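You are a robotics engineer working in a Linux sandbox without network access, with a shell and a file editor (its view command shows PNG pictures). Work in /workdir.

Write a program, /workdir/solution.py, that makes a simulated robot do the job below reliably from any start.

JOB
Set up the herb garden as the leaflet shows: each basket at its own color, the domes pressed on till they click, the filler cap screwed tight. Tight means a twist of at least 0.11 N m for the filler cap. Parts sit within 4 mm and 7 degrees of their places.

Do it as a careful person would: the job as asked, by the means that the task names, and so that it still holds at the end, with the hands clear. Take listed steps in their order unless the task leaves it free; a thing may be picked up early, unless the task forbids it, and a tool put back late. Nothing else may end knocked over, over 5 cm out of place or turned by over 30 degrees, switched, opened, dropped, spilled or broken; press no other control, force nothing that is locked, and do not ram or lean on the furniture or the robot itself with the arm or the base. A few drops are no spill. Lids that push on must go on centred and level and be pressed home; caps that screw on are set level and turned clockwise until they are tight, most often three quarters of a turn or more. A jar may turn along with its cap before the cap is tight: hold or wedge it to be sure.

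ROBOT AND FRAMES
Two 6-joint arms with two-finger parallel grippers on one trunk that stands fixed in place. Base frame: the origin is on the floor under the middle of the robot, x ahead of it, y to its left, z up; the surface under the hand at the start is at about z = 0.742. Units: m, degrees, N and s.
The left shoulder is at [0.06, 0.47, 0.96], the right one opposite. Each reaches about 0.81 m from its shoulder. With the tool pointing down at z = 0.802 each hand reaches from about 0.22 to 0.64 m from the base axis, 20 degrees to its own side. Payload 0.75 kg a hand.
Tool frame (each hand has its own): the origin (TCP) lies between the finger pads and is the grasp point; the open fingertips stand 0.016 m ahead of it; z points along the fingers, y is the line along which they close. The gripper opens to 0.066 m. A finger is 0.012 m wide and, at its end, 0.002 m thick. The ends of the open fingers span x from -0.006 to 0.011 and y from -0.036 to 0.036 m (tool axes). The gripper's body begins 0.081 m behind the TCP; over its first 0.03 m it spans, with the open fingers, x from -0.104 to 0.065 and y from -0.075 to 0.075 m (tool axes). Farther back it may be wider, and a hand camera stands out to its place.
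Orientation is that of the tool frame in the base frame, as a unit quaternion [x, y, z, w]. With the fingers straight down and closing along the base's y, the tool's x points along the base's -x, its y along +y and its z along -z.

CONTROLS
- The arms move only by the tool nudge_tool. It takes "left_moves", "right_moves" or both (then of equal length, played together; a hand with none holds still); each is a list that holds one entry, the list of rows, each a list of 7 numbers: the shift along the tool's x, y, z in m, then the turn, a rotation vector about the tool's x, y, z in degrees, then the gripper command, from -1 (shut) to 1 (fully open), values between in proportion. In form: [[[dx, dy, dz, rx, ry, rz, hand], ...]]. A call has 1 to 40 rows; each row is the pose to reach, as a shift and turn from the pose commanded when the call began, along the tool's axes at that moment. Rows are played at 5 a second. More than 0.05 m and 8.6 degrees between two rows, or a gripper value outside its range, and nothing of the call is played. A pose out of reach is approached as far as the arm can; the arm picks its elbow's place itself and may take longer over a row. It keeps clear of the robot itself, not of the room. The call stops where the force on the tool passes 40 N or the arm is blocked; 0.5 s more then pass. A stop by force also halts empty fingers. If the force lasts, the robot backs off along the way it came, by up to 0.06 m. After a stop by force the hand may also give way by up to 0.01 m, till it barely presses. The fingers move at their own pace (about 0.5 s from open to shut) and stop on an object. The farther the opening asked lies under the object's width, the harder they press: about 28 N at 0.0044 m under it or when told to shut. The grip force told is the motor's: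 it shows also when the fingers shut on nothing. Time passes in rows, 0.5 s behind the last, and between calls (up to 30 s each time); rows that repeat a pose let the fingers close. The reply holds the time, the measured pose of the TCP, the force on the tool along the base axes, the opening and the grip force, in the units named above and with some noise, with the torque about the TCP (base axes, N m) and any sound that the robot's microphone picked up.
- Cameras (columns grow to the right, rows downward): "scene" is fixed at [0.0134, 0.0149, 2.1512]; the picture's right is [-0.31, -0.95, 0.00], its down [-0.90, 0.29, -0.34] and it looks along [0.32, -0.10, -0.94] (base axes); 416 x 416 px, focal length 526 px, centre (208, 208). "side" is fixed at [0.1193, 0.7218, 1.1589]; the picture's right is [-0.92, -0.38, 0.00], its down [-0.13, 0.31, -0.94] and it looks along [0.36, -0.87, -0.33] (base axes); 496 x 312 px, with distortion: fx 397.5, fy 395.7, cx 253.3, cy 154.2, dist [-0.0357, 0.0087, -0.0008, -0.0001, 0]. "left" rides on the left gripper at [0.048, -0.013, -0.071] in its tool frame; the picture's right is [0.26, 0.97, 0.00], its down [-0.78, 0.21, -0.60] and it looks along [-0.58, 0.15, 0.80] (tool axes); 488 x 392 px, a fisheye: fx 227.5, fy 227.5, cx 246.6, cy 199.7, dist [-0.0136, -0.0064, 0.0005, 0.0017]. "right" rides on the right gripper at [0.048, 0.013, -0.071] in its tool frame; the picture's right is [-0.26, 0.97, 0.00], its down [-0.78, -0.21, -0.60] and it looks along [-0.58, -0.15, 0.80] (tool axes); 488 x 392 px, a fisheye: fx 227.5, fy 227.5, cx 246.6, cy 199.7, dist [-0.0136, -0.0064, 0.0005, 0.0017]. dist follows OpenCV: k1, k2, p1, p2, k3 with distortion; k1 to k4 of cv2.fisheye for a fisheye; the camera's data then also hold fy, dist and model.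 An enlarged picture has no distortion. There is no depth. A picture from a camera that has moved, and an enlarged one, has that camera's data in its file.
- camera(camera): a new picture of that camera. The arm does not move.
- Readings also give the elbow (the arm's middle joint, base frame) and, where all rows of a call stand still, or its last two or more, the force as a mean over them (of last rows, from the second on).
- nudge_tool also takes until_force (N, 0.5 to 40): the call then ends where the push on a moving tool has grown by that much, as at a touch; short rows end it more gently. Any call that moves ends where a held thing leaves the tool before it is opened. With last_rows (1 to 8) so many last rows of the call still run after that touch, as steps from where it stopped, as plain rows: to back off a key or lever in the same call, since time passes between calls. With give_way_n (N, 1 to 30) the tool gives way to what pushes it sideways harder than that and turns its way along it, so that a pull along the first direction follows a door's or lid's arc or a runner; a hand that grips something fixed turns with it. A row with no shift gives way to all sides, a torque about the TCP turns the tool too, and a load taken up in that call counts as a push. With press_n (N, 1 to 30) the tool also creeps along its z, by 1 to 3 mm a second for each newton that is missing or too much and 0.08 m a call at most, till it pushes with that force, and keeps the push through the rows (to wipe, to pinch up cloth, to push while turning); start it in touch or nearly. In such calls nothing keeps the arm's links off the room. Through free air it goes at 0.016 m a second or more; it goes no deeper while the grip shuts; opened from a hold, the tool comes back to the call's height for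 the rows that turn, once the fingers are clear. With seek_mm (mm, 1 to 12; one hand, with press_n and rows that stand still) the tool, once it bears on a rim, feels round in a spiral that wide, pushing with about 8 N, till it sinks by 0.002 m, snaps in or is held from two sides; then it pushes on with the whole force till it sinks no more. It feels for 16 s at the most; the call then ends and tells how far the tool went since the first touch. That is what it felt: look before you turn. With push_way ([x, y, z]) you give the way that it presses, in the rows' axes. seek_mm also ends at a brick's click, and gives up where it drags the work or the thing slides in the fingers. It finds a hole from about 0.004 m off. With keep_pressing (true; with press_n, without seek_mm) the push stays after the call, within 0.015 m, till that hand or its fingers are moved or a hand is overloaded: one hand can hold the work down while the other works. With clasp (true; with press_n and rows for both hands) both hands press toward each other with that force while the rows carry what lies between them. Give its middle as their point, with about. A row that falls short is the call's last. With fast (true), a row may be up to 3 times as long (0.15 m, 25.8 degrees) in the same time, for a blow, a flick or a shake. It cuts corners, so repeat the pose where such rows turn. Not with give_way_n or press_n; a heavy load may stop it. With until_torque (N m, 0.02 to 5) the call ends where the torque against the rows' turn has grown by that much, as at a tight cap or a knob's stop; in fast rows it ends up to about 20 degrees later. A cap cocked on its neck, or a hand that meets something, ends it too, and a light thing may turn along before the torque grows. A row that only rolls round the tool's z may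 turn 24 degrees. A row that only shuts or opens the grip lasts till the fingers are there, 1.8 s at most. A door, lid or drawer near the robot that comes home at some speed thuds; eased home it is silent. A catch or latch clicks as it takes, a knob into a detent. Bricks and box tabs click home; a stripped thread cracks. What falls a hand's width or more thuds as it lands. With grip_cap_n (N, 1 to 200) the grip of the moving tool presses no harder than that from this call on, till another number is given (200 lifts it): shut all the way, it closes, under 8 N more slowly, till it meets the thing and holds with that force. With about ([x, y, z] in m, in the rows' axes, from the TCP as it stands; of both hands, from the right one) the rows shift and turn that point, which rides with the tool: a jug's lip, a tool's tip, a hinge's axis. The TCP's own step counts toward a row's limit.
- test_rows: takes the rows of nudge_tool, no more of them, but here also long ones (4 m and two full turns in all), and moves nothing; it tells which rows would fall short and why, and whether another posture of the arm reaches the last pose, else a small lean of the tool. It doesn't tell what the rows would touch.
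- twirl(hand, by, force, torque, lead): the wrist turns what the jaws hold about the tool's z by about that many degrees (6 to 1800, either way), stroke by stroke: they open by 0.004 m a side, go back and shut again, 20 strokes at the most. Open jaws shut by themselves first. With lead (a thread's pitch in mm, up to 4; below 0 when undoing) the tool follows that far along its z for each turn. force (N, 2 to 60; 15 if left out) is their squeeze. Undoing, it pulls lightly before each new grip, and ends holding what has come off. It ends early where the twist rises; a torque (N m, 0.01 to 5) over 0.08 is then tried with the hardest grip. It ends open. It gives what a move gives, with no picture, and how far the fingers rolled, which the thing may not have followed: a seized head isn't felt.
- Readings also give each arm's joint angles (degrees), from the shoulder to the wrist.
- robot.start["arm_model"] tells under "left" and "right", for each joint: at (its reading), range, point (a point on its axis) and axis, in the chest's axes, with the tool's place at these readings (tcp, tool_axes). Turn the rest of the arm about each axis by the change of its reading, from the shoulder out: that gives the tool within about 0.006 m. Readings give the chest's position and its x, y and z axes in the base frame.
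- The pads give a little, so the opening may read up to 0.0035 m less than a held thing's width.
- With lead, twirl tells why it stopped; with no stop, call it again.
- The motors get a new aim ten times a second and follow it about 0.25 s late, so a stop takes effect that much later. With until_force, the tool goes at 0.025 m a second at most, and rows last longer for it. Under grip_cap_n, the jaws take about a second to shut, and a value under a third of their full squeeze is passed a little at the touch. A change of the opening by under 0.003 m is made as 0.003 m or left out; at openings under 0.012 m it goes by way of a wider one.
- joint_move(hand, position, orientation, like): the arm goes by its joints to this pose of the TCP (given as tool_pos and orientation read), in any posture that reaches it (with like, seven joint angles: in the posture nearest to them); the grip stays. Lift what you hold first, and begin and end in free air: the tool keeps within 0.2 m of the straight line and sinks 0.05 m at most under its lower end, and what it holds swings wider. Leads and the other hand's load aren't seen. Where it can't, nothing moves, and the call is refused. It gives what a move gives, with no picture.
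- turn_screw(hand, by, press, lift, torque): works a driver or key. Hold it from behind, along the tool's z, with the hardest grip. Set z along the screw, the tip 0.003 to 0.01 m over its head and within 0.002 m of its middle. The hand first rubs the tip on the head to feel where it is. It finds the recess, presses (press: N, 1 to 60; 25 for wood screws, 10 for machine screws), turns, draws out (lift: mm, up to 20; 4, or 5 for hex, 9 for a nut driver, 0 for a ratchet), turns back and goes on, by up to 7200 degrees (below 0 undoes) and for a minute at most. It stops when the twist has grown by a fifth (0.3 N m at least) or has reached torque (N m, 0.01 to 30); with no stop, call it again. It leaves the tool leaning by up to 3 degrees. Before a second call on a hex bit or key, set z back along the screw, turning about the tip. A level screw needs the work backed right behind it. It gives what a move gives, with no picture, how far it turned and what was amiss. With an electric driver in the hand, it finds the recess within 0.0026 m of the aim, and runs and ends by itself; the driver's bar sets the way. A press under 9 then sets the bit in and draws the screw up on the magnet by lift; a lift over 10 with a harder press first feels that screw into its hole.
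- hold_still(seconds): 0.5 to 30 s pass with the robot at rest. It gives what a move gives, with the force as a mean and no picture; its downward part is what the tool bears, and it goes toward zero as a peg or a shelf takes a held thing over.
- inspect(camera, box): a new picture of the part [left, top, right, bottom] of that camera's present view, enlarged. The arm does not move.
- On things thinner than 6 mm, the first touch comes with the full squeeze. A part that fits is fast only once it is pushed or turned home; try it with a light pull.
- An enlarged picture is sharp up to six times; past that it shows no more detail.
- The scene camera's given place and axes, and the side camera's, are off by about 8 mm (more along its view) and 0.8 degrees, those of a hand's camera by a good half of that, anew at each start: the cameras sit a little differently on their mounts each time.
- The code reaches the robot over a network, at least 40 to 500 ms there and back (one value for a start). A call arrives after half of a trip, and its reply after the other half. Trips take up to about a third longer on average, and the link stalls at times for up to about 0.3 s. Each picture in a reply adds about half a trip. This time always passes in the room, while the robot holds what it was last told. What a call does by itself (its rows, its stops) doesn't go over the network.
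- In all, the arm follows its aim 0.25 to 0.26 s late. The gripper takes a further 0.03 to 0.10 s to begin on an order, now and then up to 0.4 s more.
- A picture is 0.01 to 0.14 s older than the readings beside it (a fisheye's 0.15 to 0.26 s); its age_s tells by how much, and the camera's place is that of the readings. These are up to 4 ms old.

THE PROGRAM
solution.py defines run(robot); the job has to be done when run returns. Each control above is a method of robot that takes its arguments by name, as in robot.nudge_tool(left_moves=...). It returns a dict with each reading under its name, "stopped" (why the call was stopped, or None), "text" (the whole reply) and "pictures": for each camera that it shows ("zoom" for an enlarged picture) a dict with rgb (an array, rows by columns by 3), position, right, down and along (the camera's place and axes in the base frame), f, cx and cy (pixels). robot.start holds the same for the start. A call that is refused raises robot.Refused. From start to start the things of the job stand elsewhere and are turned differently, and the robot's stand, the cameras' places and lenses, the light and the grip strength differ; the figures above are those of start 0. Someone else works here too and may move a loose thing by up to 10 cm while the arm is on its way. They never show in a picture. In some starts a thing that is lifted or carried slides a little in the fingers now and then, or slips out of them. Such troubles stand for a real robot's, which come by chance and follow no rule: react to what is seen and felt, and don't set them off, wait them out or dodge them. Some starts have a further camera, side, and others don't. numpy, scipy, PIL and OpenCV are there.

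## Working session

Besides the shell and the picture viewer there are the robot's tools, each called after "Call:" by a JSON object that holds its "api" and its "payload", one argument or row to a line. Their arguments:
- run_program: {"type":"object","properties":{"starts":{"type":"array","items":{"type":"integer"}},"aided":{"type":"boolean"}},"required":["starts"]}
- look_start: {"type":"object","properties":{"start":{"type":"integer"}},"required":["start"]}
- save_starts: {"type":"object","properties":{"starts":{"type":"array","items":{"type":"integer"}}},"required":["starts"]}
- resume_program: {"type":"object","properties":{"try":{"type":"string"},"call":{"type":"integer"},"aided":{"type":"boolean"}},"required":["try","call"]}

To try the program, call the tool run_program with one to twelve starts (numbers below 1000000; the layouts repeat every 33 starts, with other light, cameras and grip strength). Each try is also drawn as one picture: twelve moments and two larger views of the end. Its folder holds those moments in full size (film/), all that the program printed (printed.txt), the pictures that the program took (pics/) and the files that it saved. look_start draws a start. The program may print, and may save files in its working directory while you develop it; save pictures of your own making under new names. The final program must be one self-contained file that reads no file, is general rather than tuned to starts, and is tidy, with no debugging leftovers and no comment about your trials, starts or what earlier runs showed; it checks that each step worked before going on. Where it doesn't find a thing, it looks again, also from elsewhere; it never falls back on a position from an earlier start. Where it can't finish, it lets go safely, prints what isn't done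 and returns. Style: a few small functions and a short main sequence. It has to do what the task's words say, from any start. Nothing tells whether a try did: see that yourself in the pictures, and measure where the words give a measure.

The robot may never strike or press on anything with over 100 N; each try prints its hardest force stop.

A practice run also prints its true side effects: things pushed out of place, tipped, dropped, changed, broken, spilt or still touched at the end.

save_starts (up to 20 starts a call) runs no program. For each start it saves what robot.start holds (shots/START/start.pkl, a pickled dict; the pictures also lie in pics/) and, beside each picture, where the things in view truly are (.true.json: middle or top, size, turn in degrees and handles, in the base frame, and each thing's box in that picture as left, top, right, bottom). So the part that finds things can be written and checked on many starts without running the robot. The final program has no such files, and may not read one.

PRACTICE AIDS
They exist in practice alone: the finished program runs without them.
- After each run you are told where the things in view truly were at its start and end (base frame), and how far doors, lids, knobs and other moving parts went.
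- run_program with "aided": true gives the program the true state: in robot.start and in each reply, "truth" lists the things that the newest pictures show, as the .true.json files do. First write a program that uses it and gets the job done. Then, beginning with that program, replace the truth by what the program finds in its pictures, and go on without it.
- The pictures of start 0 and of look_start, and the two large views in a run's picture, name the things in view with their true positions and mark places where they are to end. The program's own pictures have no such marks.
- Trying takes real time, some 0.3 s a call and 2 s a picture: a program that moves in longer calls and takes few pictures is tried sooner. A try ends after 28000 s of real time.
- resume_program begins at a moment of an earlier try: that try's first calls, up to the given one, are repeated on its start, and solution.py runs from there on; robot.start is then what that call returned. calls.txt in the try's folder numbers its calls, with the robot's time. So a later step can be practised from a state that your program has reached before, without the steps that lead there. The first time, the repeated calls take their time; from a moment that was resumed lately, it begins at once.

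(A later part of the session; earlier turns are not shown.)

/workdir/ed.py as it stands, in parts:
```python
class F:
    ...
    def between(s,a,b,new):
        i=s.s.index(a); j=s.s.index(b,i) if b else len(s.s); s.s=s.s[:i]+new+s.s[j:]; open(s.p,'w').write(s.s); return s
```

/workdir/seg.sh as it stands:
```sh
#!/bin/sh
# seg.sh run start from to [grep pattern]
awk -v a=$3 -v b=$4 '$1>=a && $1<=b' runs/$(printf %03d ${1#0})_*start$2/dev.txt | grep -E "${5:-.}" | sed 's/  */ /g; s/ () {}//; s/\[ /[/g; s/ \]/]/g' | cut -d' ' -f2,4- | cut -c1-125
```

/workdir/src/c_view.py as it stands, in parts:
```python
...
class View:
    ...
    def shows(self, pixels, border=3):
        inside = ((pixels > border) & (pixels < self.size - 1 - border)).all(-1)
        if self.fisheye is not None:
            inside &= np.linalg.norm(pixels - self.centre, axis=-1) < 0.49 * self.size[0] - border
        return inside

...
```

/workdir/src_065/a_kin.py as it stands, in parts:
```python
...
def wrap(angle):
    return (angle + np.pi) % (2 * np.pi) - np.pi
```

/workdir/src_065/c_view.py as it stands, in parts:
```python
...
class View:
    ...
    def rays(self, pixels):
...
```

Call:
{"api": "run_program", "payload": {
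  "starts": [189,190,191,192,193,194,195,196,197,198,199,200]
}}

```text
start 189: the program ran to its end; ended at 1165 s after 718 calls; force stops 0; side effects: none; picture: runs/065_start189/film.png
truly, at the start (base frame, m): herb garden tank middle [0.448, -0.106, 0.781], turned -91.0 degrees; garden pump middle [0.413, -0.552, 0.771], turned 104.0 degrees; herb garden deck middle [0.313, 0.241, 0.763], turned 92.0 degrees; green pod basket middle [0.24, -0.306, 0.773], turned -88.0 degrees; peat sponge middle [0.563, -0.036, 0.776], turned -177.0 degrees; yellow pod basket middle [0.324, 0.011, 0.773], turned 52.0 degrees; peat sponge middle [0.334, -0.19, 0.776], turned 105.0 degrees; blue pod basket middle [0.234, -0.381, 0.773], turned 154.0 degrees; peat sponge middle [0.582, -0.094, 0.776], turned 151.0 degrees; purple pod basket middle [0.335, -0.296, 0.773], turned -87.0 degrees; peat sponge middle [0.561, -0.208, 0.776], turned -74.0 degrees; orange pod basket middle [0.29, -0.112, 0.773], turned -128.0 degrees; peat sponge middle [0.295, -0.395, 0.776], turned 59.0 degrees; lamp post middle [0.292, -0.528, 0.756], turned -113.0 degrees; grow lamp middle [0.573, -0.455, 0.763], turned 121.0 degrees; filler cap middle [0.411, -0.482, 0.756], turned 5.0 degrees
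truly, at the end (base frame, m): herb garden tank middle [0.448, -0.107, 0.781], turned -91.0 degrees; garden pump middle [0.46, -0.037, 0.777], turned -90.0 degrees; herb garden deck middle [0.436, -0.107, 0.823], turned -91.0 degrees; green pod basket middle [0.426, 0.007, 0.808], turned 95.0 degrees; peat sponge middle [0.426, 0.007, 0.814], turned -173.0 degrees; yellow pod basket middle [0.424, -0.05, 0.808], turned 62.0 degrees; peat sponge middle [0.423, -0.109, 0.814], turned 137.0 degrees; blue pod basket middle [0.423, -0.108, 0.808], turned -165.0 degrees; peat sponge middle [0.424, -0.05, 0.814], turned 158.0 degrees; purple pod basket middle [0.424, -0.164, 0.808], turned -78.0 degrees; peat sponge middle [0.424, -0.165, 0.814], turned -125.0 degrees; orange pod basket middle [0.424, -0.221, 0.808], turned -161.0 degrees; peat sponge middle [0.425, -0.221, 0.814], turned 72.0 degrees; lamp post middle [0.501, -0.107, 0.858], turned 89.0 degrees; grow lamp middle [0.453, -0.106, 0.925], turned -91.0 degrees; filler cap middle [0.468, -0.208, 0.827], turned 34.0 degrees

start 190: the program ran to its end; ended at 1543 s after 715 calls; force stops 0; side effects: none; picture: runs/065_start190/film.png
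truly, at the start (base frame, m): herb garden tank middle [0.491, -0.022, 0.765], turned -111.0 degrees; garden pump middle [0.41, -0.229, 0.755], turned 126.0 degrees; herb garden deck middle [0.291, 0.264, 0.748], turned 93.0 degrees; green pod basket middle [0.345, -0.294, 0.757], turned -82.0 degrees; peat sponge middle [0.271, -0.266, 0.76], turned 44.0 degrees; yellow pod basket middle [0.243, 0.014, 0.757], turned -86.0 degrees; peat sponge middle [0.322, -0.028, 0.76], turned -89.0 degrees; blue pod basket middle [0.259, -0.346, 0.757], turned -6.0 degrees; peat sponge middle [0.32, -0.11, 0.76], turned -95.0 degrees; purple pod basket middle [0.258, -0.154, 0.757], turned 144.0 degrees; peat sponge middle [0.297, 0.037, 0.76], turned 11.0 degrees; orange pod basket middle [0.244, -0.085, 0.757], turned -91.0 degrees; peat sponge middle [0.248, 0.075, 0.76], turned 32.0 degrees; lamp post middle [0.36, -0.438, 0.74], turned -68.0 degrees; grow lamp middle [0.535, -0.372, 0.748], turned -93.0 degrees; filler cap middle [0.424, -0.326, 0.741], turned -80.0 degrees
truly, at the end (base frame, m): herb garden tank middle [0.49, -0.023, 0.765], turned -111.0 degrees; garden pump middle [0.527, 0.038, 0.761], turned 68.0 degrees; herb garden deck middle [0.48, -0.017, 0.808], turned -111.0 degrees; green pod basket middle [0.51, 0.093, 0.792], turned -39.0 degrees; peat sponge middle [0.429, -0.119, 0.798], turned 42.0 degrees; yellow pod basket middle [0.488, 0.041, 0.792], turned -5.0 degrees; peat sponge middle [0.469, -0.013, 0.798], turned -114.0 degrees; blue pod basket middle [0.469, -0.013, 0.792], turned -76.0 degrees; peat sponge middle [0.448, -0.065, 0.798], turned -104.0 degrees; purple pod basket middle [0.448, -0.065, 0.792], turned -146.0 degrees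; peat sponge middle [0.488, 0.042, 0.798], turned 94.0 degrees; orange pod basket middle [0.429, -0.119, 0.792], turned -78.0 degrees; peat sponge middle [0.51, 0.094, 0.798], turned 88.0 degrees; lamp post middle [0.54, -0.042, 0.843], turned -111.0 degrees; grow lamp middle [0.495, -0.025, 0.91], turned -111.0 degrees; filler cap middle [0.474, -0.123, 0.812], turned -57.0 degrees

start 191: the program ran to its end; ended at 1158 s after 680 calls; force stops 0; side effects: none; picture: runs/065_start191/film.png
truly, at the start (base frame, m): herb garden tank middle [0.45, -0.072, 0.774], turned -80.0 degrees; garden pump middle [0.495, -0.262, 0.764], turned 20.0 degrees; herb garden deck middle [0.24, 0.14, 0.757], turned -78.0 degrees; green pod basket middle [0.279, -0.288, 0.766], turned -77.0 degrees; peat sponge middle [0.549, 0.131, 0.769], turned -68.0 degrees; yellow pod basket middle [0.287, -0.066, 0.766], turned -61.0 degrees; peat sponge middle [0.469, 0.139, 0.769], turned -47.0 degrees; blue pod basket middle [0.387, -0.384, 0.766], turned 99.0 degrees; peat sponge middle [0.561, 0.015, 0.769], turned -159.0 degrees; purple pod basket middle [0.363, -0.201, 0.766], turned -85.0 degrees; peat sponge middle [0.309, -0.422, 0.769], turned -99.0 degrees; orange pod basket middle [0.272, -0.226, 0.766], turned -76.0 degrees; peat sponge middle [0.401, -0.286, 0.769], turned -49.0 degrees; lamp post middle [0.387, -0.501, 0.749], turned -92.0 degrees; grow lamp middle [0.671, -0.414, 0.757], turned -148.0 degrees; filler cap middle [0.475, -0.375, 0.75], turned -83.0 degrees
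truly, at the end (base frame, m): herb garden tank middle [0.448, -0.072, 0.774], turned -79.0 degrees; garden pump middle [0.446, -0.001, 0.77], turned -80.0 degrees; herb garden deck middle [0.438, -0.075, 0.817], turned -79.0 degrees; green pod basket middle [0.404, 0.036, 0.801], turned 117.0 degrees; peat sponge middle [0.416, -0.022, 0.807], turned -75.0 degrees; yellow pod basket middle [0.416, -0.022, 0.801], turned -136.0 degrees; peat sponge middle [0.404, 0.035, 0.807], turned -60.0 degrees; blue pod basket middle [0.427, -0.077, 0.801], turned 122.0 degrees; peat sponge middle [0.426, -0.077, 0.807], turned -166.0 degrees; purple pod basket middle [0.436, -0.133, 0.801], turned -65.0 degrees; peat sponge middle [0.449, -0.189, 0.807], turned -69.0 degrees; orange pod basket middle [0.448, -0.189, 0.801], turned -82.0 degrees; peat sponge middle [0.437, -0.134, 0.807], turned -58.0 degrees; lamp post middle [0.501, -0.062, 0.851], turned 101.0 degrees; grow lamp middle [0.454, -0.071, 0.918], turned -79.0 degrees; filler cap middle [0.489, -0.167, 0.821], turned -57.0 degrees
yellow basket: it is not between the fingers

start 192: the program ran to its end; ended at 1261 s after 785 calls; force stops 0; side effects: none; picture: runs/065_start192/film.png
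truly, at the start (base frame, m): herb garden tank middle [0.47, -0.074, 0.777], turned -79.0 degrees; garden pump middle [0.586, -0.079, 0.767], turned 176.0 degrees; herb garden deck middle [0.24, 0.162, 0.759], turned -85.0 degrees; green pod basket middle [0.292, -0.306, 0.769], turned -166.0 degrees; peat sponge middle [0.448, 0.146, 0.772], turned 2.0 degrees; yellow pod basket middle [0.324, -0.058, 0.769], turned 42.0 degrees; peat sponge middle [0.389, -0.164, 0.772], turned -86.0 degrees; blue pod basket middle [0.359, -0.412, 0.769], turned 100.0 degrees; peat sponge middle [0.463, -0.264, 0.772], turned -4.0 degrees; purple pod basket middle [0.348, -0.222, 0.769], turned -74.0 degrees; peat sponge middle [0.407, -0.277, 0.772], turned -66.0 degrees; orange pod basket middle [0.279, -0.198, 0.769], turned -60.0 degrees; peat sponge middle [0.599, -0.188, 0.772], turned 49.0 degrees; lamp post middle [0.465, -0.496, 0.752], turned -69.0 degrees; grow lamp middle [0.612, -0.385, 0.759], turned -81.0 degrees; filler cap middle [0.483, -0.382, 0.752], turned 148.0 degrees
truly, at the end (base frame, m): herb garden tank middle [0.468, -0.077, 0.777], turned -80.0 degrees; garden pump middle [0.468, -0.007, 0.773], turned 101.0 degrees; herb garden deck middle [0.457, -0.079, 0.819], turned -80.0 degrees; green pod basket middle [0.427, 0.031, 0.804], turned 139.0 degrees; peat sponge middle [0.426, 0.031, 0.81], turned -9.0 degrees; yellow pod basket middle [0.434, -0.025, 0.804], turned 39.0 degrees; peat sponge middle [0.434, -0.025, 0.81], turned -56.0 degrees; blue pod basket middle [0.446, -0.082, 0.804], turned 76.0 degrees; peat sponge middle [0.455, -0.136, 0.81], turned -61.0 degrees; purple pod basket middle [0.454, -0.136, 0.804], turned -82.0 degrees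; peat sponge middle [0.466, -0.192, 0.81], turned -71.0 degrees; orange pod basket middle [0.465, -0.192, 0.804], turned -64.0 degrees; peat sponge middle [0.447, -0.081, 0.81], turned 62.0 degrees; lamp post middle [0.521, -0.068, 0.854], turned -80.0 degrees; grow lamp middle [0.473, -0.076, 0.921], turned -80.0 degrees; filler cap middle [0.506, -0.172, 0.823], turned 173.0 degrees
dome: it is not where it was

start 193: the program ran to its end; ended at 1459 s after 675 calls; force stops 0; side effects: none; picture: runs/065_start193/film.png
truly, at the start (base frame, m): herb garden tank middle [0.507, -0.07, 0.776], turned 115.0 degrees; garden pump middle [0.375, -0.339, 0.766], turned 154.0 degrees; herb garden deck middle [0.245, 0.152, 0.759], turned -80.0 degrees; green pod basket middle [0.301, -0.303, 0.768], turned -86.0 degrees; peat sponge middle [0.479, -0.27, 0.771], turned -80.0 degrees; yellow pod basket middle [0.313, -0.046, 0.768], turned -102.0 degrees; peat sponge middle [0.328, -0.133, 0.771], turned 22.0 degrees; blue pod basket middle [0.291, -0.378, 0.768], turned -78.0 degrees; peat sponge middle [0.342, -0.2, 0.771], turned -65.0 degrees; purple pod basket middle [0.275, -0.23, 0.768], turned 42.0 degrees; peat sponge middle [0.372, -0.122, 0.771], turned 155.0 degrees; orange pod basket middle [0.274, -0.14, 0.768], turned -86.0 degrees; peat sponge middle [0.437, -0.31, 0.771], turned 85.0 degrees; lamp post middle [0.444, -0.489, 0.751], turned -63.0 degrees; grow lamp middle [0.631, -0.372, 0.759], turned 121.0 degrees; filler cap middle [0.48, -0.394, 0.752], turned -70.0 degrees
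truly, at the end (base frame, m): herb garden tank middle [0.507, -0.07, 0.776], turned 115.0 degrees; garden pump middle [0.527, -0.137, 0.772], turned 115.0 degrees; herb garden deck middle [0.52, -0.065, 0.819], turned 115.0 degrees; green pod basket middle [0.578, -0.163, 0.803], turned 73.0 degrees; peat sponge middle [0.554, -0.11, 0.809], turned -127.0 degrees; yellow pod basket middle [0.555, -0.111, 0.803], turned -165.0 degrees; peat sponge middle [0.506, -0.009, 0.809], turned -180.0 degrees; blue pod basket middle [0.53, -0.061, 0.803], turned -141.0 degrees; peat sponge middle [0.53, -0.062, 0.809], turned -128.0 degrees; purple pod basket middle [0.506, -0.009, 0.803], turned -154.0 degrees; peat sponge middle [0.481, 0.043, 0.809], turned 163.0 degrees; orange pod basket middle [0.481, 0.044, 0.803], turned -90.0 degrees; peat sponge middle [0.578, -0.163, 0.809], turned 34.0 degrees; lamp post middle [0.459, -0.093, 0.853], turned 115.0 degrees; grow lamp middle [0.502, -0.072, 0.92], turned 115.0 degrees; filler cap middle [0.447, 0.012, 0.823], turned -91.0 degrees
deck: it is not where it was

start 194: the program ran to its end; ended at 1333 s after 695 calls; force stops 0; side effects: none; picture: runs/065_start194/film.png
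truly, at the start (base frame, m): herb garden tank middle [0.475, 0.028, 0.779], turned -90.0 degrees; garden pump middle [0.389, -0.3, 0.769], turned 14.0 degrees; herb garden deck middle [0.317, 0.291, 0.761], turned -95.0 degrees; green pod basket middle [0.324, -0.172, 0.771], turned -173.0 degrees; peat sponge middle [0.482, 0.399, 0.774], turned 106.0 degrees; yellow pod basket middle [0.35, -0.02, 0.771], turned -91.0 degrees; peat sponge middle [0.509, 0.244, 0.774], turned -141.0 degrees; blue pod basket middle [0.264, -0.326, 0.771], turned -178.0 degrees; peat sponge middle [0.298, -0.082, 0.774], turned -38.0 degrees; purple pod basket middle [0.245, -0.136, 0.771], turned -92.0 degrees; peat sponge middle [0.602, -0.042, 0.774], turned -8.0 degrees; orange pod basket middle [0.317, 0.068, 0.771], turned -81.0 degrees; peat sponge middle [0.331, -0.301, 0.774], turned 133.0 degrees; lamp post middle [0.3, -0.381, 0.754], turned -97.0 degrees; grow lamp middle [0.519, -0.291, 0.761], turned -87.0 degrees; filler cap middle [0.32, -0.231, 0.754], turned -176.0 degrees
truly, at the end (base frame, m): herb garden tank middle [0.473, 0.028, 0.779], turned -90.0 degrees; garden pump middle [0.484, 0.098, 0.775], turned 92.0 degrees; herb garden deck middle [0.461, 0.027, 0.821], turned -90.0 degrees; green pod basket middle [0.449, 0.141, 0.806], turned -109.0 degrees; peat sponge middle [0.449, 0.141, 0.812], turned 94.0 degrees; yellow pod basket middle [0.45, 0.083, 0.806], turned -72.0 degrees; peat sponge middle [0.449, 0.083, 0.812], turned -135.0 degrees; blue pod basket middle [0.449, 0.028, 0.806], turned -4.0 degrees; peat sponge middle [0.449, -0.03, 0.812], turned -55.0 degrees; purple pod basket middle [0.449, -0.031, 0.806], turned -53.0 degrees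; peat sponge middle [0.449, 0.028, 0.812], turned -18.0 degrees; orange pod basket middle [0.45, -0.088, 0.806], turned -91.0 degrees; peat sponge middle [0.45, -0.087, 0.812], turned -146.0 degrees; lamp post middle [0.526, 0.029, 0.856], turned -90.0 degrees; grow lamp middle [0.479, 0.029, 0.923], turned -90.0 degrees; filler cap middle [0.494, -0.073, 0.825], turned 109.0 degrees
dome: it is not where it was

start 195: the program ran to its end; ended at 1240 s after 726 calls; force stops 0; side effects: none; picture: runs/065_start195/film.png
truly, at the start (base frame, m): herb garden tank middle [0.49, -0.038, 0.782], turned -71.0 degrees; garden pump middle [0.403, -0.246, 0.772], turned 13.0 degrees; herb garden deck middle [0.239, 0.239, 0.764], turned -82.0 degrees; green pod basket middle [0.278, -0.258, 0.774], turned -90.0 degrees; peat sponge middle [0.367, -0.138, 0.777], turned -52.0 degrees; yellow pod basket middle [0.269, -0.01, 0.774], turned 99.0 degrees; peat sponge middle [0.328, -0.024, 0.777], turned -102.0 degrees; blue pod basket middle [0.329, -0.341, 0.774], turned 110.0 degrees; peat sponge middle [0.244, -0.21, 0.777], turned -176.0 degrees; purple pod basket middle [0.302, -0.155, 0.774], turned -59.0 degrees; peat sponge middle [0.292, -0.473, 0.777], turned -170.0 degrees; orange pod basket middle [0.279, -0.081, 0.774], turned -84.0 degrees; peat sponge middle [0.346, -0.25, 0.777], turned 57.0 degrees; lamp post middle [0.38, -0.418, 0.757], turned -81.0 degrees; grow lamp middle [0.549, -0.333, 0.764], turned -94.0 degrees; filler cap middle [0.433, -0.333, 0.757], turned -81.0 degrees
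truly, at the end (base frame, m): herb garden tank middle [0.491, -0.039, 0.782], turned -71.0 degrees; garden pump middle [0.479, 0.031, 0.778], turned -70.0 degrees; herb garden deck middle [0.481, -0.043, 0.824], turned -71.0 degrees; green pod basket middle [0.431, 0.061, 0.809], turned 100.0 degrees; peat sponge middle [0.449, 0.007, 0.815], turned -79.0 degrees; yellow pod basket middle [0.449, 0.007, 0.809], turned 150.0 degrees; peat sponge middle [0.431, 0.061, 0.815], turned -89.0 degrees; blue pod basket middle [0.471, -0.047, 0.809], turned 71.0 degrees; peat sponge middle [0.471, -0.047, 0.815], turned -126.0 degrees; purple pod basket middle [0.487, -0.1, 0.809], turned -53.0 degrees; peat sponge middle [0.506, -0.155, 0.815], turned -64.0 degrees; orange pod basket middle [0.506, -0.156, 0.809], turned -82.0 degrees; peat sponge middle [0.487, -0.099, 0.815], turned 22.0 degrees; lamp post middle [0.541, -0.021, 0.859], turned 109.0 degrees; grow lamp middle [0.496, -0.036, 0.926], turned -71.0 degrees; filler cap middle [0.545, -0.127, 0.828], turned -122.0 degrees

start 196: the program ran to its end; ended at 1117 s after 663 calls; force stops 0; side effects: none; picture: runs/065_start196/film.png
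truly, at the start (base frame, m): herb garden tank middle [0.443, -0.136, 0.773], turned -93.0 degrees; garden pump middle [0.425, -0.338, 0.763], turned -123.0 degrees; herb garden deck middle [0.3, 0.129, 0.755], turned -93.0 degrees; green pod basket middle [0.239, -0.293, 0.765], turned 178.0 degrees; peat sponge middle [0.313, -0.228, 0.768], turned 69.0 degrees; yellow pod basket middle [0.243, -0.137, 0.765], turned -88.0 degrees; peat sponge middle [0.587, -0.24, 0.768], turned 58.0 degrees; blue pod basket middle [0.216, -0.367, 0.765], turned -82.0 degrees; peat sponge middle [0.603, -0.138, 0.768], turned -74.0 degrees; purple pod basket middle [0.237, -0.21, 0.765], turned -91.0 degrees; peat sponge middle [0.298, -0.566, 0.768], turned 152.0 degrees; orange pod basket middle [0.311, -0.146, 0.765], turned -39.0 degrees; peat sponge middle [0.359, -0.33, 0.768], turned -7.0 degrees; lamp post middle [0.264, -0.486, 0.748], turned -87.0 degrees; grow lamp middle [0.524, -0.467, 0.755], turned -93.0 degrees; filler cap middle [0.352, -0.379, 0.748], turned 162.0 degrees
truly, at the end (base frame, m): herb garden tank middle [0.443, -0.137, 0.773], turned -93.0 degrees; herb garden deck middle [0.432, -0.136, 0.815], turned -93.0 degrees; green pod basket middle [0.426, -0.023, 0.8], turned 69.0 degrees; peat sponge middle [0.423, -0.08, 0.806], turned 96.0 degrees; yellow pod basket middle [0.424, -0.079, 0.8], turned -47.0 degrees; peat sponge middle [0.42, -0.135, 0.806], turned 83.0 degrees; blue pod basket middle [0.42, -0.135, 0.8], turned -57.0 degrees; peat sponge middle [0.427, -0.023, 0.806], turned -64.0 degrees; purple pod basket middle [0.417, -0.192, 0.8], turned -61.0 degrees; peat sponge middle [0.415, -0.25, 0.806], turned -166.0 degrees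; orange pod basket middle [0.414, -0.249, 0.8], turned -57.0 degrees; peat sponge middle [0.417, -0.191, 0.806], turned -37.0 degrees; lamp post middle [0.496, -0.139, 0.85], turned -93.0 degrees; grow lamp middle [0.449, -0.137, 0.917], turned -93.0 degrees; filler cap middle [0.459, -0.238, 0.819], turned 137.0 degrees; pod dome middle [0.426, -0.023, 0.83], turned -19.0 degrees
post: stopped in row 6 (right hand): the held thing left the tool; the commanded pose is now the measured one

start 197: the program ran to its end; ended at 1462 s after 894 calls; force stops 0; side effects: none; picture: runs/065_start197/film.png
truly, at the start (base frame, m): herb garden tank middle [0.524, 0.025, 0.763], turned -81.0 degrees; garden pump middle [0.555, -0.172, 0.753], turned 81.0 degrees; herb garden deck middle [0.305, 0.292, 0.746], turned -78.0 degrees; green pod basket middle [0.364, -0.168, 0.755], turned -88.0 degrees; peat sponge middle [0.586, 0.38, 0.758], turned -12.0 degrees; yellow pod basket middle [0.309, 0.057, 0.755], turned 90.0 degrees; peat sponge middle [0.416, -0.062, 0.758], turned -34.0 degrees; blue pod basket middle [0.47, -0.213, 0.755], turned -175.0 degrees; peat sponge middle [0.666, 0.207, 0.758], turned 101.0 degrees; purple pod basket middle [0.413, 0.027, 0.755], turned -88.0 degrees; peat sponge middle [0.347, -0.098, 0.758], turned 151.0 degrees; orange pod basket middle [0.328, -0.03, 0.755], turned -103.0 degrees; peat sponge middle [0.386, -0.277, 0.758], turned 123.0 degrees; lamp post middle [0.537, -0.376, 0.738], turned -85.0 degrees; grow lamp middle [0.726, -0.245, 0.746], turned -102.0 degrees; filler cap middle [0.482, -0.325, 0.739], turned -4.0 degrees
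truly, at the end (base frame, m): herb garden tank middle [0.524, 0.025, 0.763], turned -81.0 degrees; garden pump middle [0.525, 0.096, 0.759], turned 99.0 degrees; herb garden deck middle [0.513, 0.023, 0.806], turned -81.0 degrees; green pod basket middle [0.484, 0.134, 0.79], turned -4.0 degrees; peat sponge middle [0.485, 0.134, 0.796], turned -36.0 degrees; yellow pod basket middle [0.493, 0.078, 0.79], turned 99.0 degrees; peat sponge middle [0.502, 0.023, 0.796], turned -12.0 degrees; blue pod basket middle [0.501, 0.022, 0.79], turned 148.0 degrees; peat sponge middle [0.493, 0.079, 0.796], turned 91.0 degrees; purple pod basket middle [0.51, -0.036, 0.79], turned -101.0 degrees; peat sponge middle [0.51, -0.036, 0.796], turned 94.0 degrees; orange pod basket middle [0.52, -0.09, 0.79], turned -130.0 degrees; peat sponge middle [0.519, -0.091, 0.796], turned 76.0 degrees; lamp post middle [0.579, 0.034, 0.84], turned -81.0 degrees; grow lamp middle [0.748, -0.248, 0.746], turned -100.0 degrees; filler cap middle [0.561, -0.071, 0.81], turned 169.0 degrees
lamp: stopped in row 5 (right hand): the held thing left the tool; the commanded pose is now the measured one
lamp: no grip reaches both the part and its place
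lamp: no grip reaches both the part and its place
lamp: no grip reaches both the part and its place
lamp: no grip reaches both the part and its place
lamp: no grip reaches both the part and its place
lamp: no grip reaches both the part and its place
lamp: no grip reaches both the part and its place
lamp: no grip reaches both the part and its place
lamp: no grip reaches both the part and its place
lamp: no grip reaches both the part and its place
lamp: no grip reaches both the part and its place
Stopped, as the lamp could not be fitted. Not done: lamp

start 198: the program ran to its end; ended at 1225 s after 696 calls; force stops 0; side effects: none; picture: runs/065_start198/film.png
truly, at the start (base frame, m): herb garden tank middle [0.5, -0.164, 0.775], turned -95.0 degrees; garden pump middle [0.311, -0.258, 0.765], turned -159.0 degrees; herb garden deck middle [0.38, 0.162, 0.757], turned -94.0 degrees; green pod basket middle [0.219, -0.346, 0.767], turned -82.0 degrees; peat sponge middle [0.336, -0.202, 0.77], turned -164.0 degrees; yellow pod basket middle [0.257, -0.078, 0.767], turned -111.0 degrees; peat sponge middle [0.32, -0.147, 0.77], turned -79.0 degrees; blue pod basket middle [0.312, -0.342, 0.767], turned 9.0 degrees; peat sponge middle [0.389, -0.341, 0.77], turned 112.0 degrees; purple pod basket middle [0.237, -0.226, 0.767], turned -102.0 degrees; peat sponge middle [0.281, -0.576, 0.77], turned 72.0 degrees; orange pod basket middle [0.264, -0.156, 0.767], turned -14.0 degrees; peat sponge middle [0.612, -0.411, 0.77], turned 19.0 degrees; lamp post middle [0.306, -0.472, 0.75], turned -102.0 degrees; grow lamp middle [0.494, -0.518, 0.757], turned 79.0 degrees; filler cap middle [0.371, -0.416, 0.75], turned 23.0 degrees
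truly, at the end (base frame, m): herb garden tank middle [0.501, -0.164, 0.775], turned -95.0 degrees; garden pump middle [0.517, -0.095, 0.771], turned 85.0 degrees; herb garden deck middle [0.489, -0.162, 0.817], turned -95.0 degrees; green pod basket middle [0.485, -0.048, 0.802], turned 119.0 degrees; peat sponge middle [0.483, -0.104, 0.808], turned 156.0 degrees; yellow pod basket middle [0.483, -0.105, 0.802], turned -167.0 degrees; peat sponge middle [0.486, -0.048, 0.808], turned 56.0 degrees; blue pod basket middle [0.479, -0.161, 0.802], turned 13.0 degrees; peat sponge middle [0.48, -0.161, 0.808], turned 101.0 degrees; purple pod basket middle [0.474, -0.217, 0.802], turned -63.0 degrees; peat sponge middle [0.47, -0.276, 0.808], turned 130.0 degrees; orange pod basket middle [0.469, -0.275, 0.802], turned -33.0 degrees; peat sponge middle [0.473, -0.217, 0.808], turned 68.0 degrees; lamp post middle [0.554, -0.168, 0.852], turned 85.0 degrees; grow lamp middle [0.506, -0.164, 0.919], turned -95.0 degrees; filler cap middle [0.514, -0.264, 0.821], turned 33.0 degrees

start 199: the program ran to its end; ended at 3068 s after 1279 calls; force stops 0; side effects: none; picture: runs/065_start199/film.png
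truly, at the start (base frame, m): herb garden tank middle [0.465, -0.088, 0.765], turned -90.0 degrees; garden pump middle [0.591, -0.305, 0.755], turned 111.0 degrees; herb garden deck middle [0.29, 0.15, 0.747], turned -92.0 degrees; green pod basket middle [0.358, -0.319, 0.757], turned -141.0 degrees; peat sponge middle [0.317, -0.109, 0.76], turned -175.0 degrees; yellow pod basket middle [0.356, -0.043, 0.757], turned -2.0 degrees; peat sponge middle [0.521, 0.122, 0.76], turned -154.0 degrees; blue pod basket middle [0.347, -0.394, 0.757], turned -126.0 degrees; peat sponge middle [0.595, -0.121, 0.76], turned 35.0 degrees; purple pod basket middle [0.286, -0.215, 0.757], turned 132.0 degrees; peat sponge middle [0.368, -0.529, 0.76], turned 101.0 degrees; orange pod basket middle [0.253, -0.137, 0.757], turned -81.0 degrees; peat sponge middle [0.501, -0.293, 0.76], turned -126.0 degrees; lamp post middle [0.333, -0.461, 0.74], turned -95.0 degrees; grow lamp middle [0.558, -0.46, 0.747], turned 19.0 degrees; filler cap middle [0.427, -0.325, 0.74], turned -62.0 degrees
truly, at the end (base frame, m): herb garden tank middle [0.471, -0.085, 0.765], turned -88.0 degrees; garden pump middle [0.479, -0.014, 0.761], turned 92.0 degrees; herb garden deck middle [0.46, -0.086, 0.807], turned -88.0 degrees; green pod basket middle [0.358, -0.319, 0.757], turned -141.0 degrees; peat sponge middle [0.317, -0.109, 0.76], turned -175.0 degrees; yellow pod basket middle [0.356, -0.043, 0.757], turned -2.0 degrees; peat sponge middle [0.521, 0.122, 0.76], turned -154.0 degrees; blue pod basket middle [0.347, -0.394, 0.757], turned -126.0 degrees; peat sponge middle [0.595, -0.121, 0.76], turned 35.0 degrees; purple pod basket middle [0.286, -0.215, 0.757], turned 132.0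 degrees; peat sponge middle [0.368, -0.529, 0.76], turned 101.0 degrees; orange pod basket middle [0.253, -0.137, 0.757], turned -81.0 degrees; peat sponge middle [0.501, -0.293, 0.76], turned -126.0 degrees; lamp post middle [0.333, -0.461, 0.74], turned -95.0 degrees; grow lamp middle [0.558, -0.46, 0.747], turned 19.0 degrees; filler cap middle [0.497, -0.185, 0.811], turned 44.0 degrees
filler cap: it does not get tight
filler cap: it does not get tight
filler cap: it does not get tight
filler cap: it does not get tight
filler cap: it does not get tight
filler cap: it does not get tight
filler cap: it does not get tight
filler cap: it does not get tight
filler cap: it does not get tight
filler cap: it does not get tight
filler cap: it does not get tight
filler cap: it does not get tight
Stopped, as the filler cap could not be fitted. Not done: lamp, post, blue basket, green basket, orange basket, purple basket, yellow basket, filler cap, sponge, sponge, sponge, sponge, sponge, dome, dome, dome, dome, dome

start 200: the program ran to its end; ended at 1261 s after 747 calls; force stops 0; side effects: none; picture: runs/065_start200/film.png
truly, at the start (base frame, m): herb garden tank middle [0.463, -0.036, 0.769], turned -81.0 degrees; garden pump middle [0.581, -0.116, 0.759], turned -170.0 degrees; herb garden deck middle [0.237, 0.206, 0.751], turned -79.0 degrees; green pod basket middle [0.305, -0.27, 0.761], turned -107.0 degrees; peat sponge middle [0.612, -0.2, 0.764], turned 62.0 degrees; yellow pod basket middle [0.276, 0.001, 0.761], turned 143.0 degrees; peat sponge middle [0.386, -0.164, 0.764], turned 28.0 degrees; blue pod basket middle [0.295, -0.352, 0.761], turned -169.0 degrees; peat sponge middle [0.569, -0.017, 0.764], turned -36.0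 degrees; purple pod basket middle [0.326, -0.183, 0.761], turned -112.0 degrees; peat sponge middle [0.552, -0.207, 0.764], turned 4.0 degrees; orange pod basket middle [0.326, -0.115, 0.761], turned -86.0 degrees; peat sponge middle [0.267, -0.219, 0.764], turned 16.0 degrees; lamp post middle [0.397, -0.435, 0.744], turned -61.0 degrees; grow lamp middle [0.667, -0.324, 0.751], turned 5.0 degrees; filler cap middle [0.428, -0.34, 0.744], turned 113.0 degrees
truly, at the end (base frame, m): herb garden tank middle [0.462, -0.037, 0.769], turned -82.0 degrees; garden pump middle [0.464, 0.035, 0.765], turned 98.0 degrees; herb garden deck middle [0.451, -0.039, 0.811], turned -82.0 degrees; green pod basket middle [0.422, 0.072, 0.796], turned 4.0 degrees; peat sponge middle [0.439, -0.039, 0.802], turned 73.0 degrees; yellow pod basket middle [0.431, 0.015, 0.796], turned 151.0 degrees; peat sponge middle [0.43, 0.015, 0.802], turned 80.0 degrees; blue pod basket middle [0.439, -0.039, 0.796], turned -62.0 degrees; peat sponge middle [0.422, 0.073, 0.802], turned -46.0 degrees; purple pod basket middle [0.446, -0.096, 0.796], turned -117.0 degrees; peat sponge middle [0.445, -0.096, 0.802], turned 76.0 degrees; orange pod basket middle [0.456, -0.152, 0.796], turned -91.0 degrees; peat sponge middle [0.456, -0.152, 0.802], turned 10.0 degrees; lamp post middle [0.515, -0.03, 0.846], turned 98.0 degrees; grow lamp middle [0.467, -0.037, 0.913], turned -82.0 degrees; filler cap middle [0.498, -0.133, 0.815], turned 79.0 degrees
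```

```bash
cd /workdir; ls runs/065_start199 runs/065_start199/pics | head -14; sed -n 100,104p runs/065_start199/calls.txt | cut -c1-200; cat > t.py <<'EOF'
from ed import F
F('a_kin').between("\n\ndef wrap(angle):",None,"")
F('c_view').between("    def rays(self, pixels):","    def shows(self","")
EOF
python3 t.py; tail -4 src/a_kin.py; cat > x4.py <<'EOF'

_steps = steps
def steps(bench): return islice(_steps(bench), 6)
_screw = screw; _N = []
def screw(*a):
    _N.append(1)
    if len(_N) < 3: _screw(*a)
EOF
./build.sh dev x4.py
```

```text
runs/065_start199:
calls.txt
film
film.png
pics
printed.txt
solution.py

runs/065_start199/pics:
000_left.json
000_left.png
000_right.json
000_right.png
000_scene.json
100 196.0 s camera
101 198.1 s nudge_tool
102 200.1 s nudge_tool
103 200.3 s camera
104 203.3 s nudge_tool


def cross(a, b):
    return np.array([a[1] * b[2] - a[2] * b[1], a[2] * b[0] - a[0] * b[2], a[0] * b[1] - a[1] * b[0]])
2240 solution.py
loads
```

Call:
{"api": "run_program", "payload": {
  "starts": [199]
}}

```text
start 199: the program ran to its end; ended at 389 s after 192 calls; force stops 0; side effects: none; picture: runs/066_start199/film.png
truly, at the start (base frame, m): herb garden tank middle [0.465, -0.088, 0.765], turned -90.0 degrees; garden pump middle [0.591, -0.305, 0.755], turned 111.0 degrees; herb garden deck middle [0.29, 0.15, 0.747], turned -92.0 degrees; green pod basket middle [0.358, -0.319, 0.757], turned -141.0 degrees; peat sponge middle [0.317, -0.109, 0.76], turned -175.0 degrees; yellow pod basket middle [0.356, -0.043, 0.757], turned -2.0 degrees; peat sponge middle [0.521, 0.122, 0.76], turned -154.0 degrees; blue pod basket middle [0.347, -0.394, 0.757], turned -126.0 degrees; peat sponge middle [0.595, -0.121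, 0.76], turned 35.0 degrees; purple pod basket middle [0.286, -0.215, 0.757], turned 132.0 degrees; peat sponge middle [0.368, -0.529, 0.76], turned 101.0 degrees; orange pod basket middle [0.253, -0.137, 0.757], turned -81.0 degrees; peat sponge middle [0.501, -0.293, 0.76], turned -126.0 degrees; lamp post middle [0.333, -0.461, 0.74], turned -95.0 degrees; grow lamp middle [0.558, -0.46, 0.747], turned 19.0 degrees; filler cap middle [0.427, -0.325, 0.74], turned -62.0 degrees
truly, at the end (base frame, m): herb garden tank middle [0.465, -0.089, 0.765], turned -90.0 degrees; garden pump middle [0.476, -0.019, 0.761], turned 90.0 degrees; herb garden deck middle [0.452, -0.089, 0.807], turned -91.0 degrees; green pod basket middle [0.358, -0.319, 0.757], turned -141.0 degrees; peat sponge middle [0.317, -0.109, 0.76], turned -175.0 degrees; yellow pod basket middle [0.356, -0.043, 0.757], turned -2.0 degrees; peat sponge middle [0.521, 0.122, 0.76], turned -154.0 degrees; blue pod basket middle [0.347, -0.394, 0.757], turned -126.0 degrees; peat sponge middle [0.595, -0.121, 0.76], turned 35.0 degrees; purple pod basket middle [0.286, -0.215, 0.757], turned 132.0 degrees; peat sponge middle [0.368, -0.529, 0.76], turned 101.0 degrees; orange pod basket middle [0.253, -0.137, 0.757], turned -81.0 degrees; peat sponge middle [0.501, -0.293, 0.76], turned -126.0 degrees; lamp post middle [0.333, -0.461, 0.74], turned -95.0 degrees; grow lamp middle [0.558, -0.46, 0.747], turned 19.0 degrees; filler cap middle [0.484, -0.189, 0.811], turned -48.0 degrees
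deck: it is not where it was
```

View /workdir/runs/065_start197/film.png

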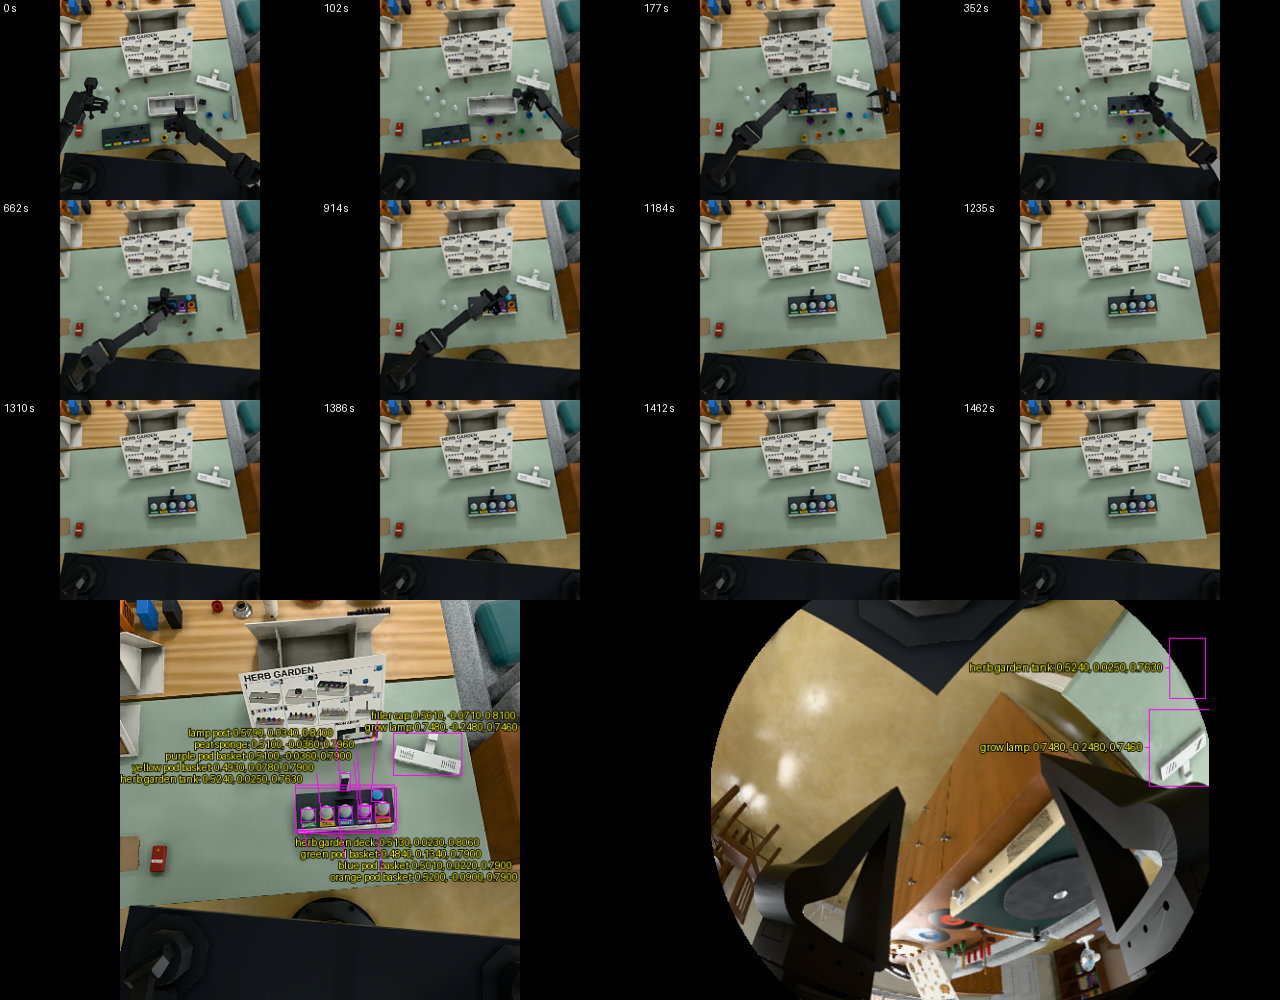

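```bash
cd /workdir && ./seg.sh 066 199 100 200 'twist|STROKE|grip \(0,|travel' ; cat > tw.py <<'EOF'
import glob,sys,re,numpy as np
for run in sys.argv[1:]:
  for f in sorted(glob.glob(f'runs/{int(run):03d}_*/dev.txt')):
    st=f.split('start')[1].split('/')[0]; S=[]; cur=[]; g=0
    for l in open(f):
        w=l.split()
        if w[3]=='twist': cur.append(int(round(100*float(w[4]))))
        elif w[3]=='grip' and w[4]=='(0,': g=w[-1]
        elif w[3]=='STROKE': z=l.split('] [')[1].split()[2]; S.append((g,cur,z)); cur=[]
    if S: print(st,len(S),'|',' | '.join(f"{g}N {' '.join(map(str,c))} z{z}" for g,c,z in S[-2:]))
EOF
python3 tw.py 57 58 60 64
```

```text
102 p49 travel right [0.48 -0.09 0.85] miss [3.94 -0.26 2.53] q [35. 39. 76. 28. 51. -74.]
104 p50 travel left [0.51 0.22 0.91] miss [2.61 0.01 0.91] q [-10. 36. 84. -64. 75. 120.]
120 p58 travel left [0.21 0.58 1.08] miss [0.04 1.11 -1.23] q [37. -33. 116. -0. 97. 5.]
121 p58 travel right [0.43 -0.32 0.8] miss [-2.29 0.65 0.08] q [23. 25. 109. -4. 47. 7.]
126 p60 grip (0, 18) w 31.7 17.5
129 p61 travel right [0.49 -0.19 0.86] miss [-0.99 -0.37 -1.01] q [36. 37. 73. -5. 68. 5.]
140 p66 travel right [0.48 -0.19 0.88] miss [0.22 0.3 -0.26] q [40. 35. 74. -15. 70. -93.]
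145 p68 grip (0, 18) w 32.3 17.2
146 p68 twist 0.06 F [-6.0, -5.6, 3.7] z 828.0 w 32.3
147 p68 twist 0.03 F [-8.8, -6.2, 4.2] z 827.3 w 32.3
148 p68 twist 0.05 F [-8.4, -6.2, 4.6] z 826.9 w 32.3
149 p68 twist 0.05 F [11.9, 8.2, -0.2] z 826.8 w 32.3
150 p68 twist 0.03 F [10.5, 7.5, 1.3] z 826.6 w 32.3
151 p68 twist 0.03 F [10.3, 6.5, 1.0] z 826.6 w 32.3
152 p68 twist 0.02 F [4.7, 2.2, -1.4] z 826.2 w 32.3
154 p68 STROKE [0 0 0 0 0 0 0] [100.5 33.1 16.7 -0. 0. 0.2]
157 p69 grip (0, 18) w 32.3 16.4
158 p69 twist 0.03 F [-8.7, -6.5, 7.2] z 828.0 w 32.3
159 p69 twist 0.06 F [-4.2, -3.1, 7.2] z 827.8 w 32.3
160 p69 twist 0.05 F [-8.8, -6.4, 7.2] z 827.4 w 32.3
161 p69 twist -0.03 F [11.4, 7.4, 0.6] z 827.1 w 32.3
162 p69 twist 0.08 F [9.7, 6.2, 1.8] z 827.1 w 32.3
163 p69 twist 0.02 F [9.8, 6.2, 0.8] z 826.7 w 32.3
164 p69 twist -0.01 F [7.4, 3.8, 1.8] z 826.2 w 32.3
166 p69 STROKE [0 0 0 0 0 0 0] [100.5 33.2 15.8 -0. -0. 0.2]
169 p70 grip (0, 18) w 32.0 16.6
170 p70 twist 0.04 F [-8.2, -6.1, 6.7] z 826.5 w 32.0
171 p70 twist -0.00 F [-8.3, -6.2, 6.5] z 825.9 w 32.0
172 p70 twist 0.04 F [-7.7, -6.6, 4.7] z 825.6 w 32.0
173 p70 twist 0.05 F [11.9, 7.5, 0.3] z 825.5 w 32.0
174 p70 twist 0.04 F [10.7, 6.1, 0.7] z 825.2 w 32.0
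175 p70 twist -0.01 F [10.4, 6.0, 0.6] z 825.2 w 32.0
176 p70 twist 0.03 F [3.5, 1.8, 0.3] z 824.6 w 32.0
178 p70 STROKE [0 0 0 0 0 0 0] [100.6 33.3 14.5 -0.1 0. 0.2]
181 p71 grip (0, 18) w 32.3 15.1
182 p71 twist -0.00 F [-8.4, -6.1, 4.8] z 823.1 w 32.3
183 p71 twist 0.04 F [-7.2, -5.6, 3.4] z 822.5 w 32.3
184 p71 twist 0.19 F [-7.6, -5.4, 3.9] z 821.8 w 32.3
185 p71 twist 0.34 F [8.2, 6.6, -1.3] z 821.5 w 32.3
187 p71 STROKE [0 0 1 1] [100.6 33.4 12.6 -0. 0. 0.2]
192 p72 travel right [0.21 -0.58 1.08] miss [0.09 -0.75 0.91] q [-34. -33. 116. -4. 97. -2.]
135 4 | 16.2N 1 -5 -2 -3 -1 2 -4 z13.7 | 15.6N 5 2 13 21 22 z11.9
136 4 | 15.9N -2 1 3 3 -1 3 12 z13.2 | 16.1N 3 9 28 27 z11.6
137 4 | 17.6N 5 -1 8 6 7 3 -1 z14.3 | 17.6N 6 1 23 33 z12.8
138 4 | 16.1N 3 7 5 7 6 9 -4 z13.8 | 15.5N 5 6 17 23 23 z11.9
139 4 | 17.7N 3 0 -3 -6 -3 5 1 z13.9 | 16.9N 1 -2 21 18 21 23 z12.2
144 4 | 18.1N 5 8 5 7 5 6 12 z15.5 | 17.8N 6 4 16 21 20 z13.6
145 4 | 17.3N 2 1 -3 7 7 9 7 z13.8 | 16.1N 5 5 14 20 25 z12.4
146 6 | 15.5N 0 6 0 17 22 z12.4 | 15.6N 32 22 z11.5
147 13 | 16.3N 4 24 z11.6 | 15.8N 20 29 z11.1
148 4 | 15.6N -3 4 2 0 8 13 13 z14.4 | 16.0N 3 6 28 26 z12.9
151 4 | 17.4N 9 2 -1 2 -2 2 4 z13.9 | 16.6N 3 5 16 35 23 z12.2
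152 7 | 17.8N -4 2 -9 23 z12.3 | 16.8N 18 10 22 19 z11.3
153 8 | 25.3N 21 17 12 21 15 21 z11.5 | 25.5N 19 25 z11.5
154 4 | 15.8N 7 3 0 -1 -1 -3 3 z14.1 | 15.4N 5 0 13 19 19 z12.5
155 4 | 16.9N 2 8 0 3 -4 1 -1 z13.8 | 16.0N 2 -2 9 20 8 7 23 14 22 16 18 24 22 z11.4
156 4 | 15.9N -1 5 6 2 10 10 12 z13.4 | 16.0N 1 4 17 22 23 z11.8
157 5 | 18.8N 1 1 19 15 15 14 22 z12.2 | 18.2N 18 12 12 11 15 25 23 z11.2
158 3 | 15.4N 1 -5 3 0 5 5 2 2 5 1 z14.5 | 15.7N 3 2 5 4 4 26 21 z13.2
159 4 | 18.3N 6 3 1 3 -2 0 2 z13.8 | 18.6N 4 6 20 15 20 20 z12.1
160 7 | 15.7N 22 13 10 21 13 z11.6 | 27.7N 29 20 z11.3
161 4 | 17.8N 3 2 -2 1 -1 7 0 z13.3 | 17.4N 4 -2 21 32 z11.5
162 7 | 15.9N 20 16 15 16 23 z11. | 26.3N 28 17 28 27 z10.9
163 4 | 15.8N 8 4 1 5 7 8 2 z13.6 | 15.6N 5 6 19 22 z12.
164 11 | 15.4N 6 10 10 z10.9 | 27.7N 19 41 z10.8
165 4 | 16.0N 2 4 6 5 3 12 11 z14. | 16.3N 2 7 18 19 21 z12.5
166 5 | 16.0N 5 -2 -1 -5 -4 14 z13.4 | 15.5N 21 21 z11.9
167 5 | 16.3N 5 -1 -1 2 2 z13.9 | 16.1N 10 2 -2 19 18 z12.5
168 4 | 16.5N 9 2 1 -1 3 -4 4 z14. | 17.5N 6 -2 19 20 z12.3
169 4 | 15.8N 4 2 4 5 2 3 7 z13.8 | 15.6N -2 4 17 30 27 z12.
170 4 | 17.8N 4 -2 4 4 2 3 6 z13.9 | 17.3N 1 4 21 23 z11.8
172 4 | 16.5N 2 3 -2 -2 -4 -2 6 z14. | 15.8N 1 8 7 17 27 21 z12.3
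173 7 | 19.2N 5 -3 -2 20 z12.3 | 19.1N 18 20 18 z11.3
174 5 | 16.0N 7 5 23 15 17 18 21 z13.1 | 15.8N 31 24 z11.9
175 4 | 18.8N 5 2 0 4 9 8 8 z13.2 | 18.9N 6 4 27 40 z11.6
176 46 | 31.0N 26 z11.6 | 30.7N 24 z11.5
177 4 | 15.8N 5 8 9 4 5 1 3 z14.2 | 16.4N 4 6 23 34 z12.6
178 4 | 18.1N 3 1 3 5 -1 9 10 z13.7 | 18.3N 12 3 15 23 29 z11.8
179 6 | 16.6N -3 1 2 14 26 z12.2 | 15.9N 25 25 z11.1
180 11 | 15.9N 11 10 26 z10.9 | 26.1N 13 21 27 z10.9
181 4 | 15.8N 5 8 3 5 -2 4 4 z14.1 | 15.9N 6 7 14 22 21 z12.4
182 4 | 16.0N 2 2 0 12 7 9 5 z13.9 | 15.5N 5 5 17 35 30 z12.2
183 4 | 15.2N 3 3 0 4 4 5 4 z13.8 | 15.8N 2 6 24 34 z11.9
184 4 | 15.5N -1 1 -2 -5 -1 1 2 z14. | 15.5N 2 -1 17 16 20 29 z12.2
185 7 | 16.3N 23 17 21 16 23 z11.5 | 25.8N 37 36 z11.5
186 6 | 18.2N -2 -7 -8 9 24 z12.2 | 17.9N 28 18 z11.2
187 4 | 17.1N 1 -5 -6 1 -4 4 -1 z13.9 | 16.0N 2 3 7 26 21 z12.
188 4 | 16.0N 0 1 7 2 4 6 -1 z14. | 16.0N 2 4 24 17 22 27 z12.5
```

```bash
cd /workdir && awk '{print $1, $4}' runs/065_start199/calls.txt | sed -n 85,330p | awk '{printf "%s", ($2=="nudge_tool"? "." : ($2=="camera"? " c"$1" " : "i"))}'; echo; ls runs/065_start199/pics | grep png | sed -n 50,85p | tr '\n' ' '; cat runs/065_start199/pics/060_*.json | head -c 600
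```

```text
i.... c90 i.. c94 .. c97 .. c100 .. c103 . c105 . c107 . c109 .. c112 . c114 .. c117 . c119 .......... c130 ........... c142 ........... c154 ........... c166 ........... c178 ........... c190 ........... c202 ..i. c207 . c209 . c211 . c213 .. c216 .......... c227 ........... c239 ........... c251 ........... c263 ........... c275 ........... c287 ........... c299 ..i. c304 . c306 . c308 . c310 .. c313 .......... c324 ......
1050_right.png 1055_right.png 1057_right.png 1059_right.png 105_zoom.png 1061_right.png 1064_right.png 1066_right.png 1078_right.png 1090_right.png 1102_right.png 110_right.png 1114_right.png 111_zoom.png 1126_right.png 1139_right.png 1151_right.png 1156_right.png 1158_right.png 115_right.png 1160_right.png 1162_right.png 1165_right.png 1176_right.png 1189_right.png 119_right.png 1201_right.png 1213_right.png 1225_right.png 122_right.png 1237_right.png 1250_right.png 1255_right.png 1257_right.png 1259_right.png 1261_right.png cat: 'runs/065_start199/pics/060_*.json': No such file or directory
```

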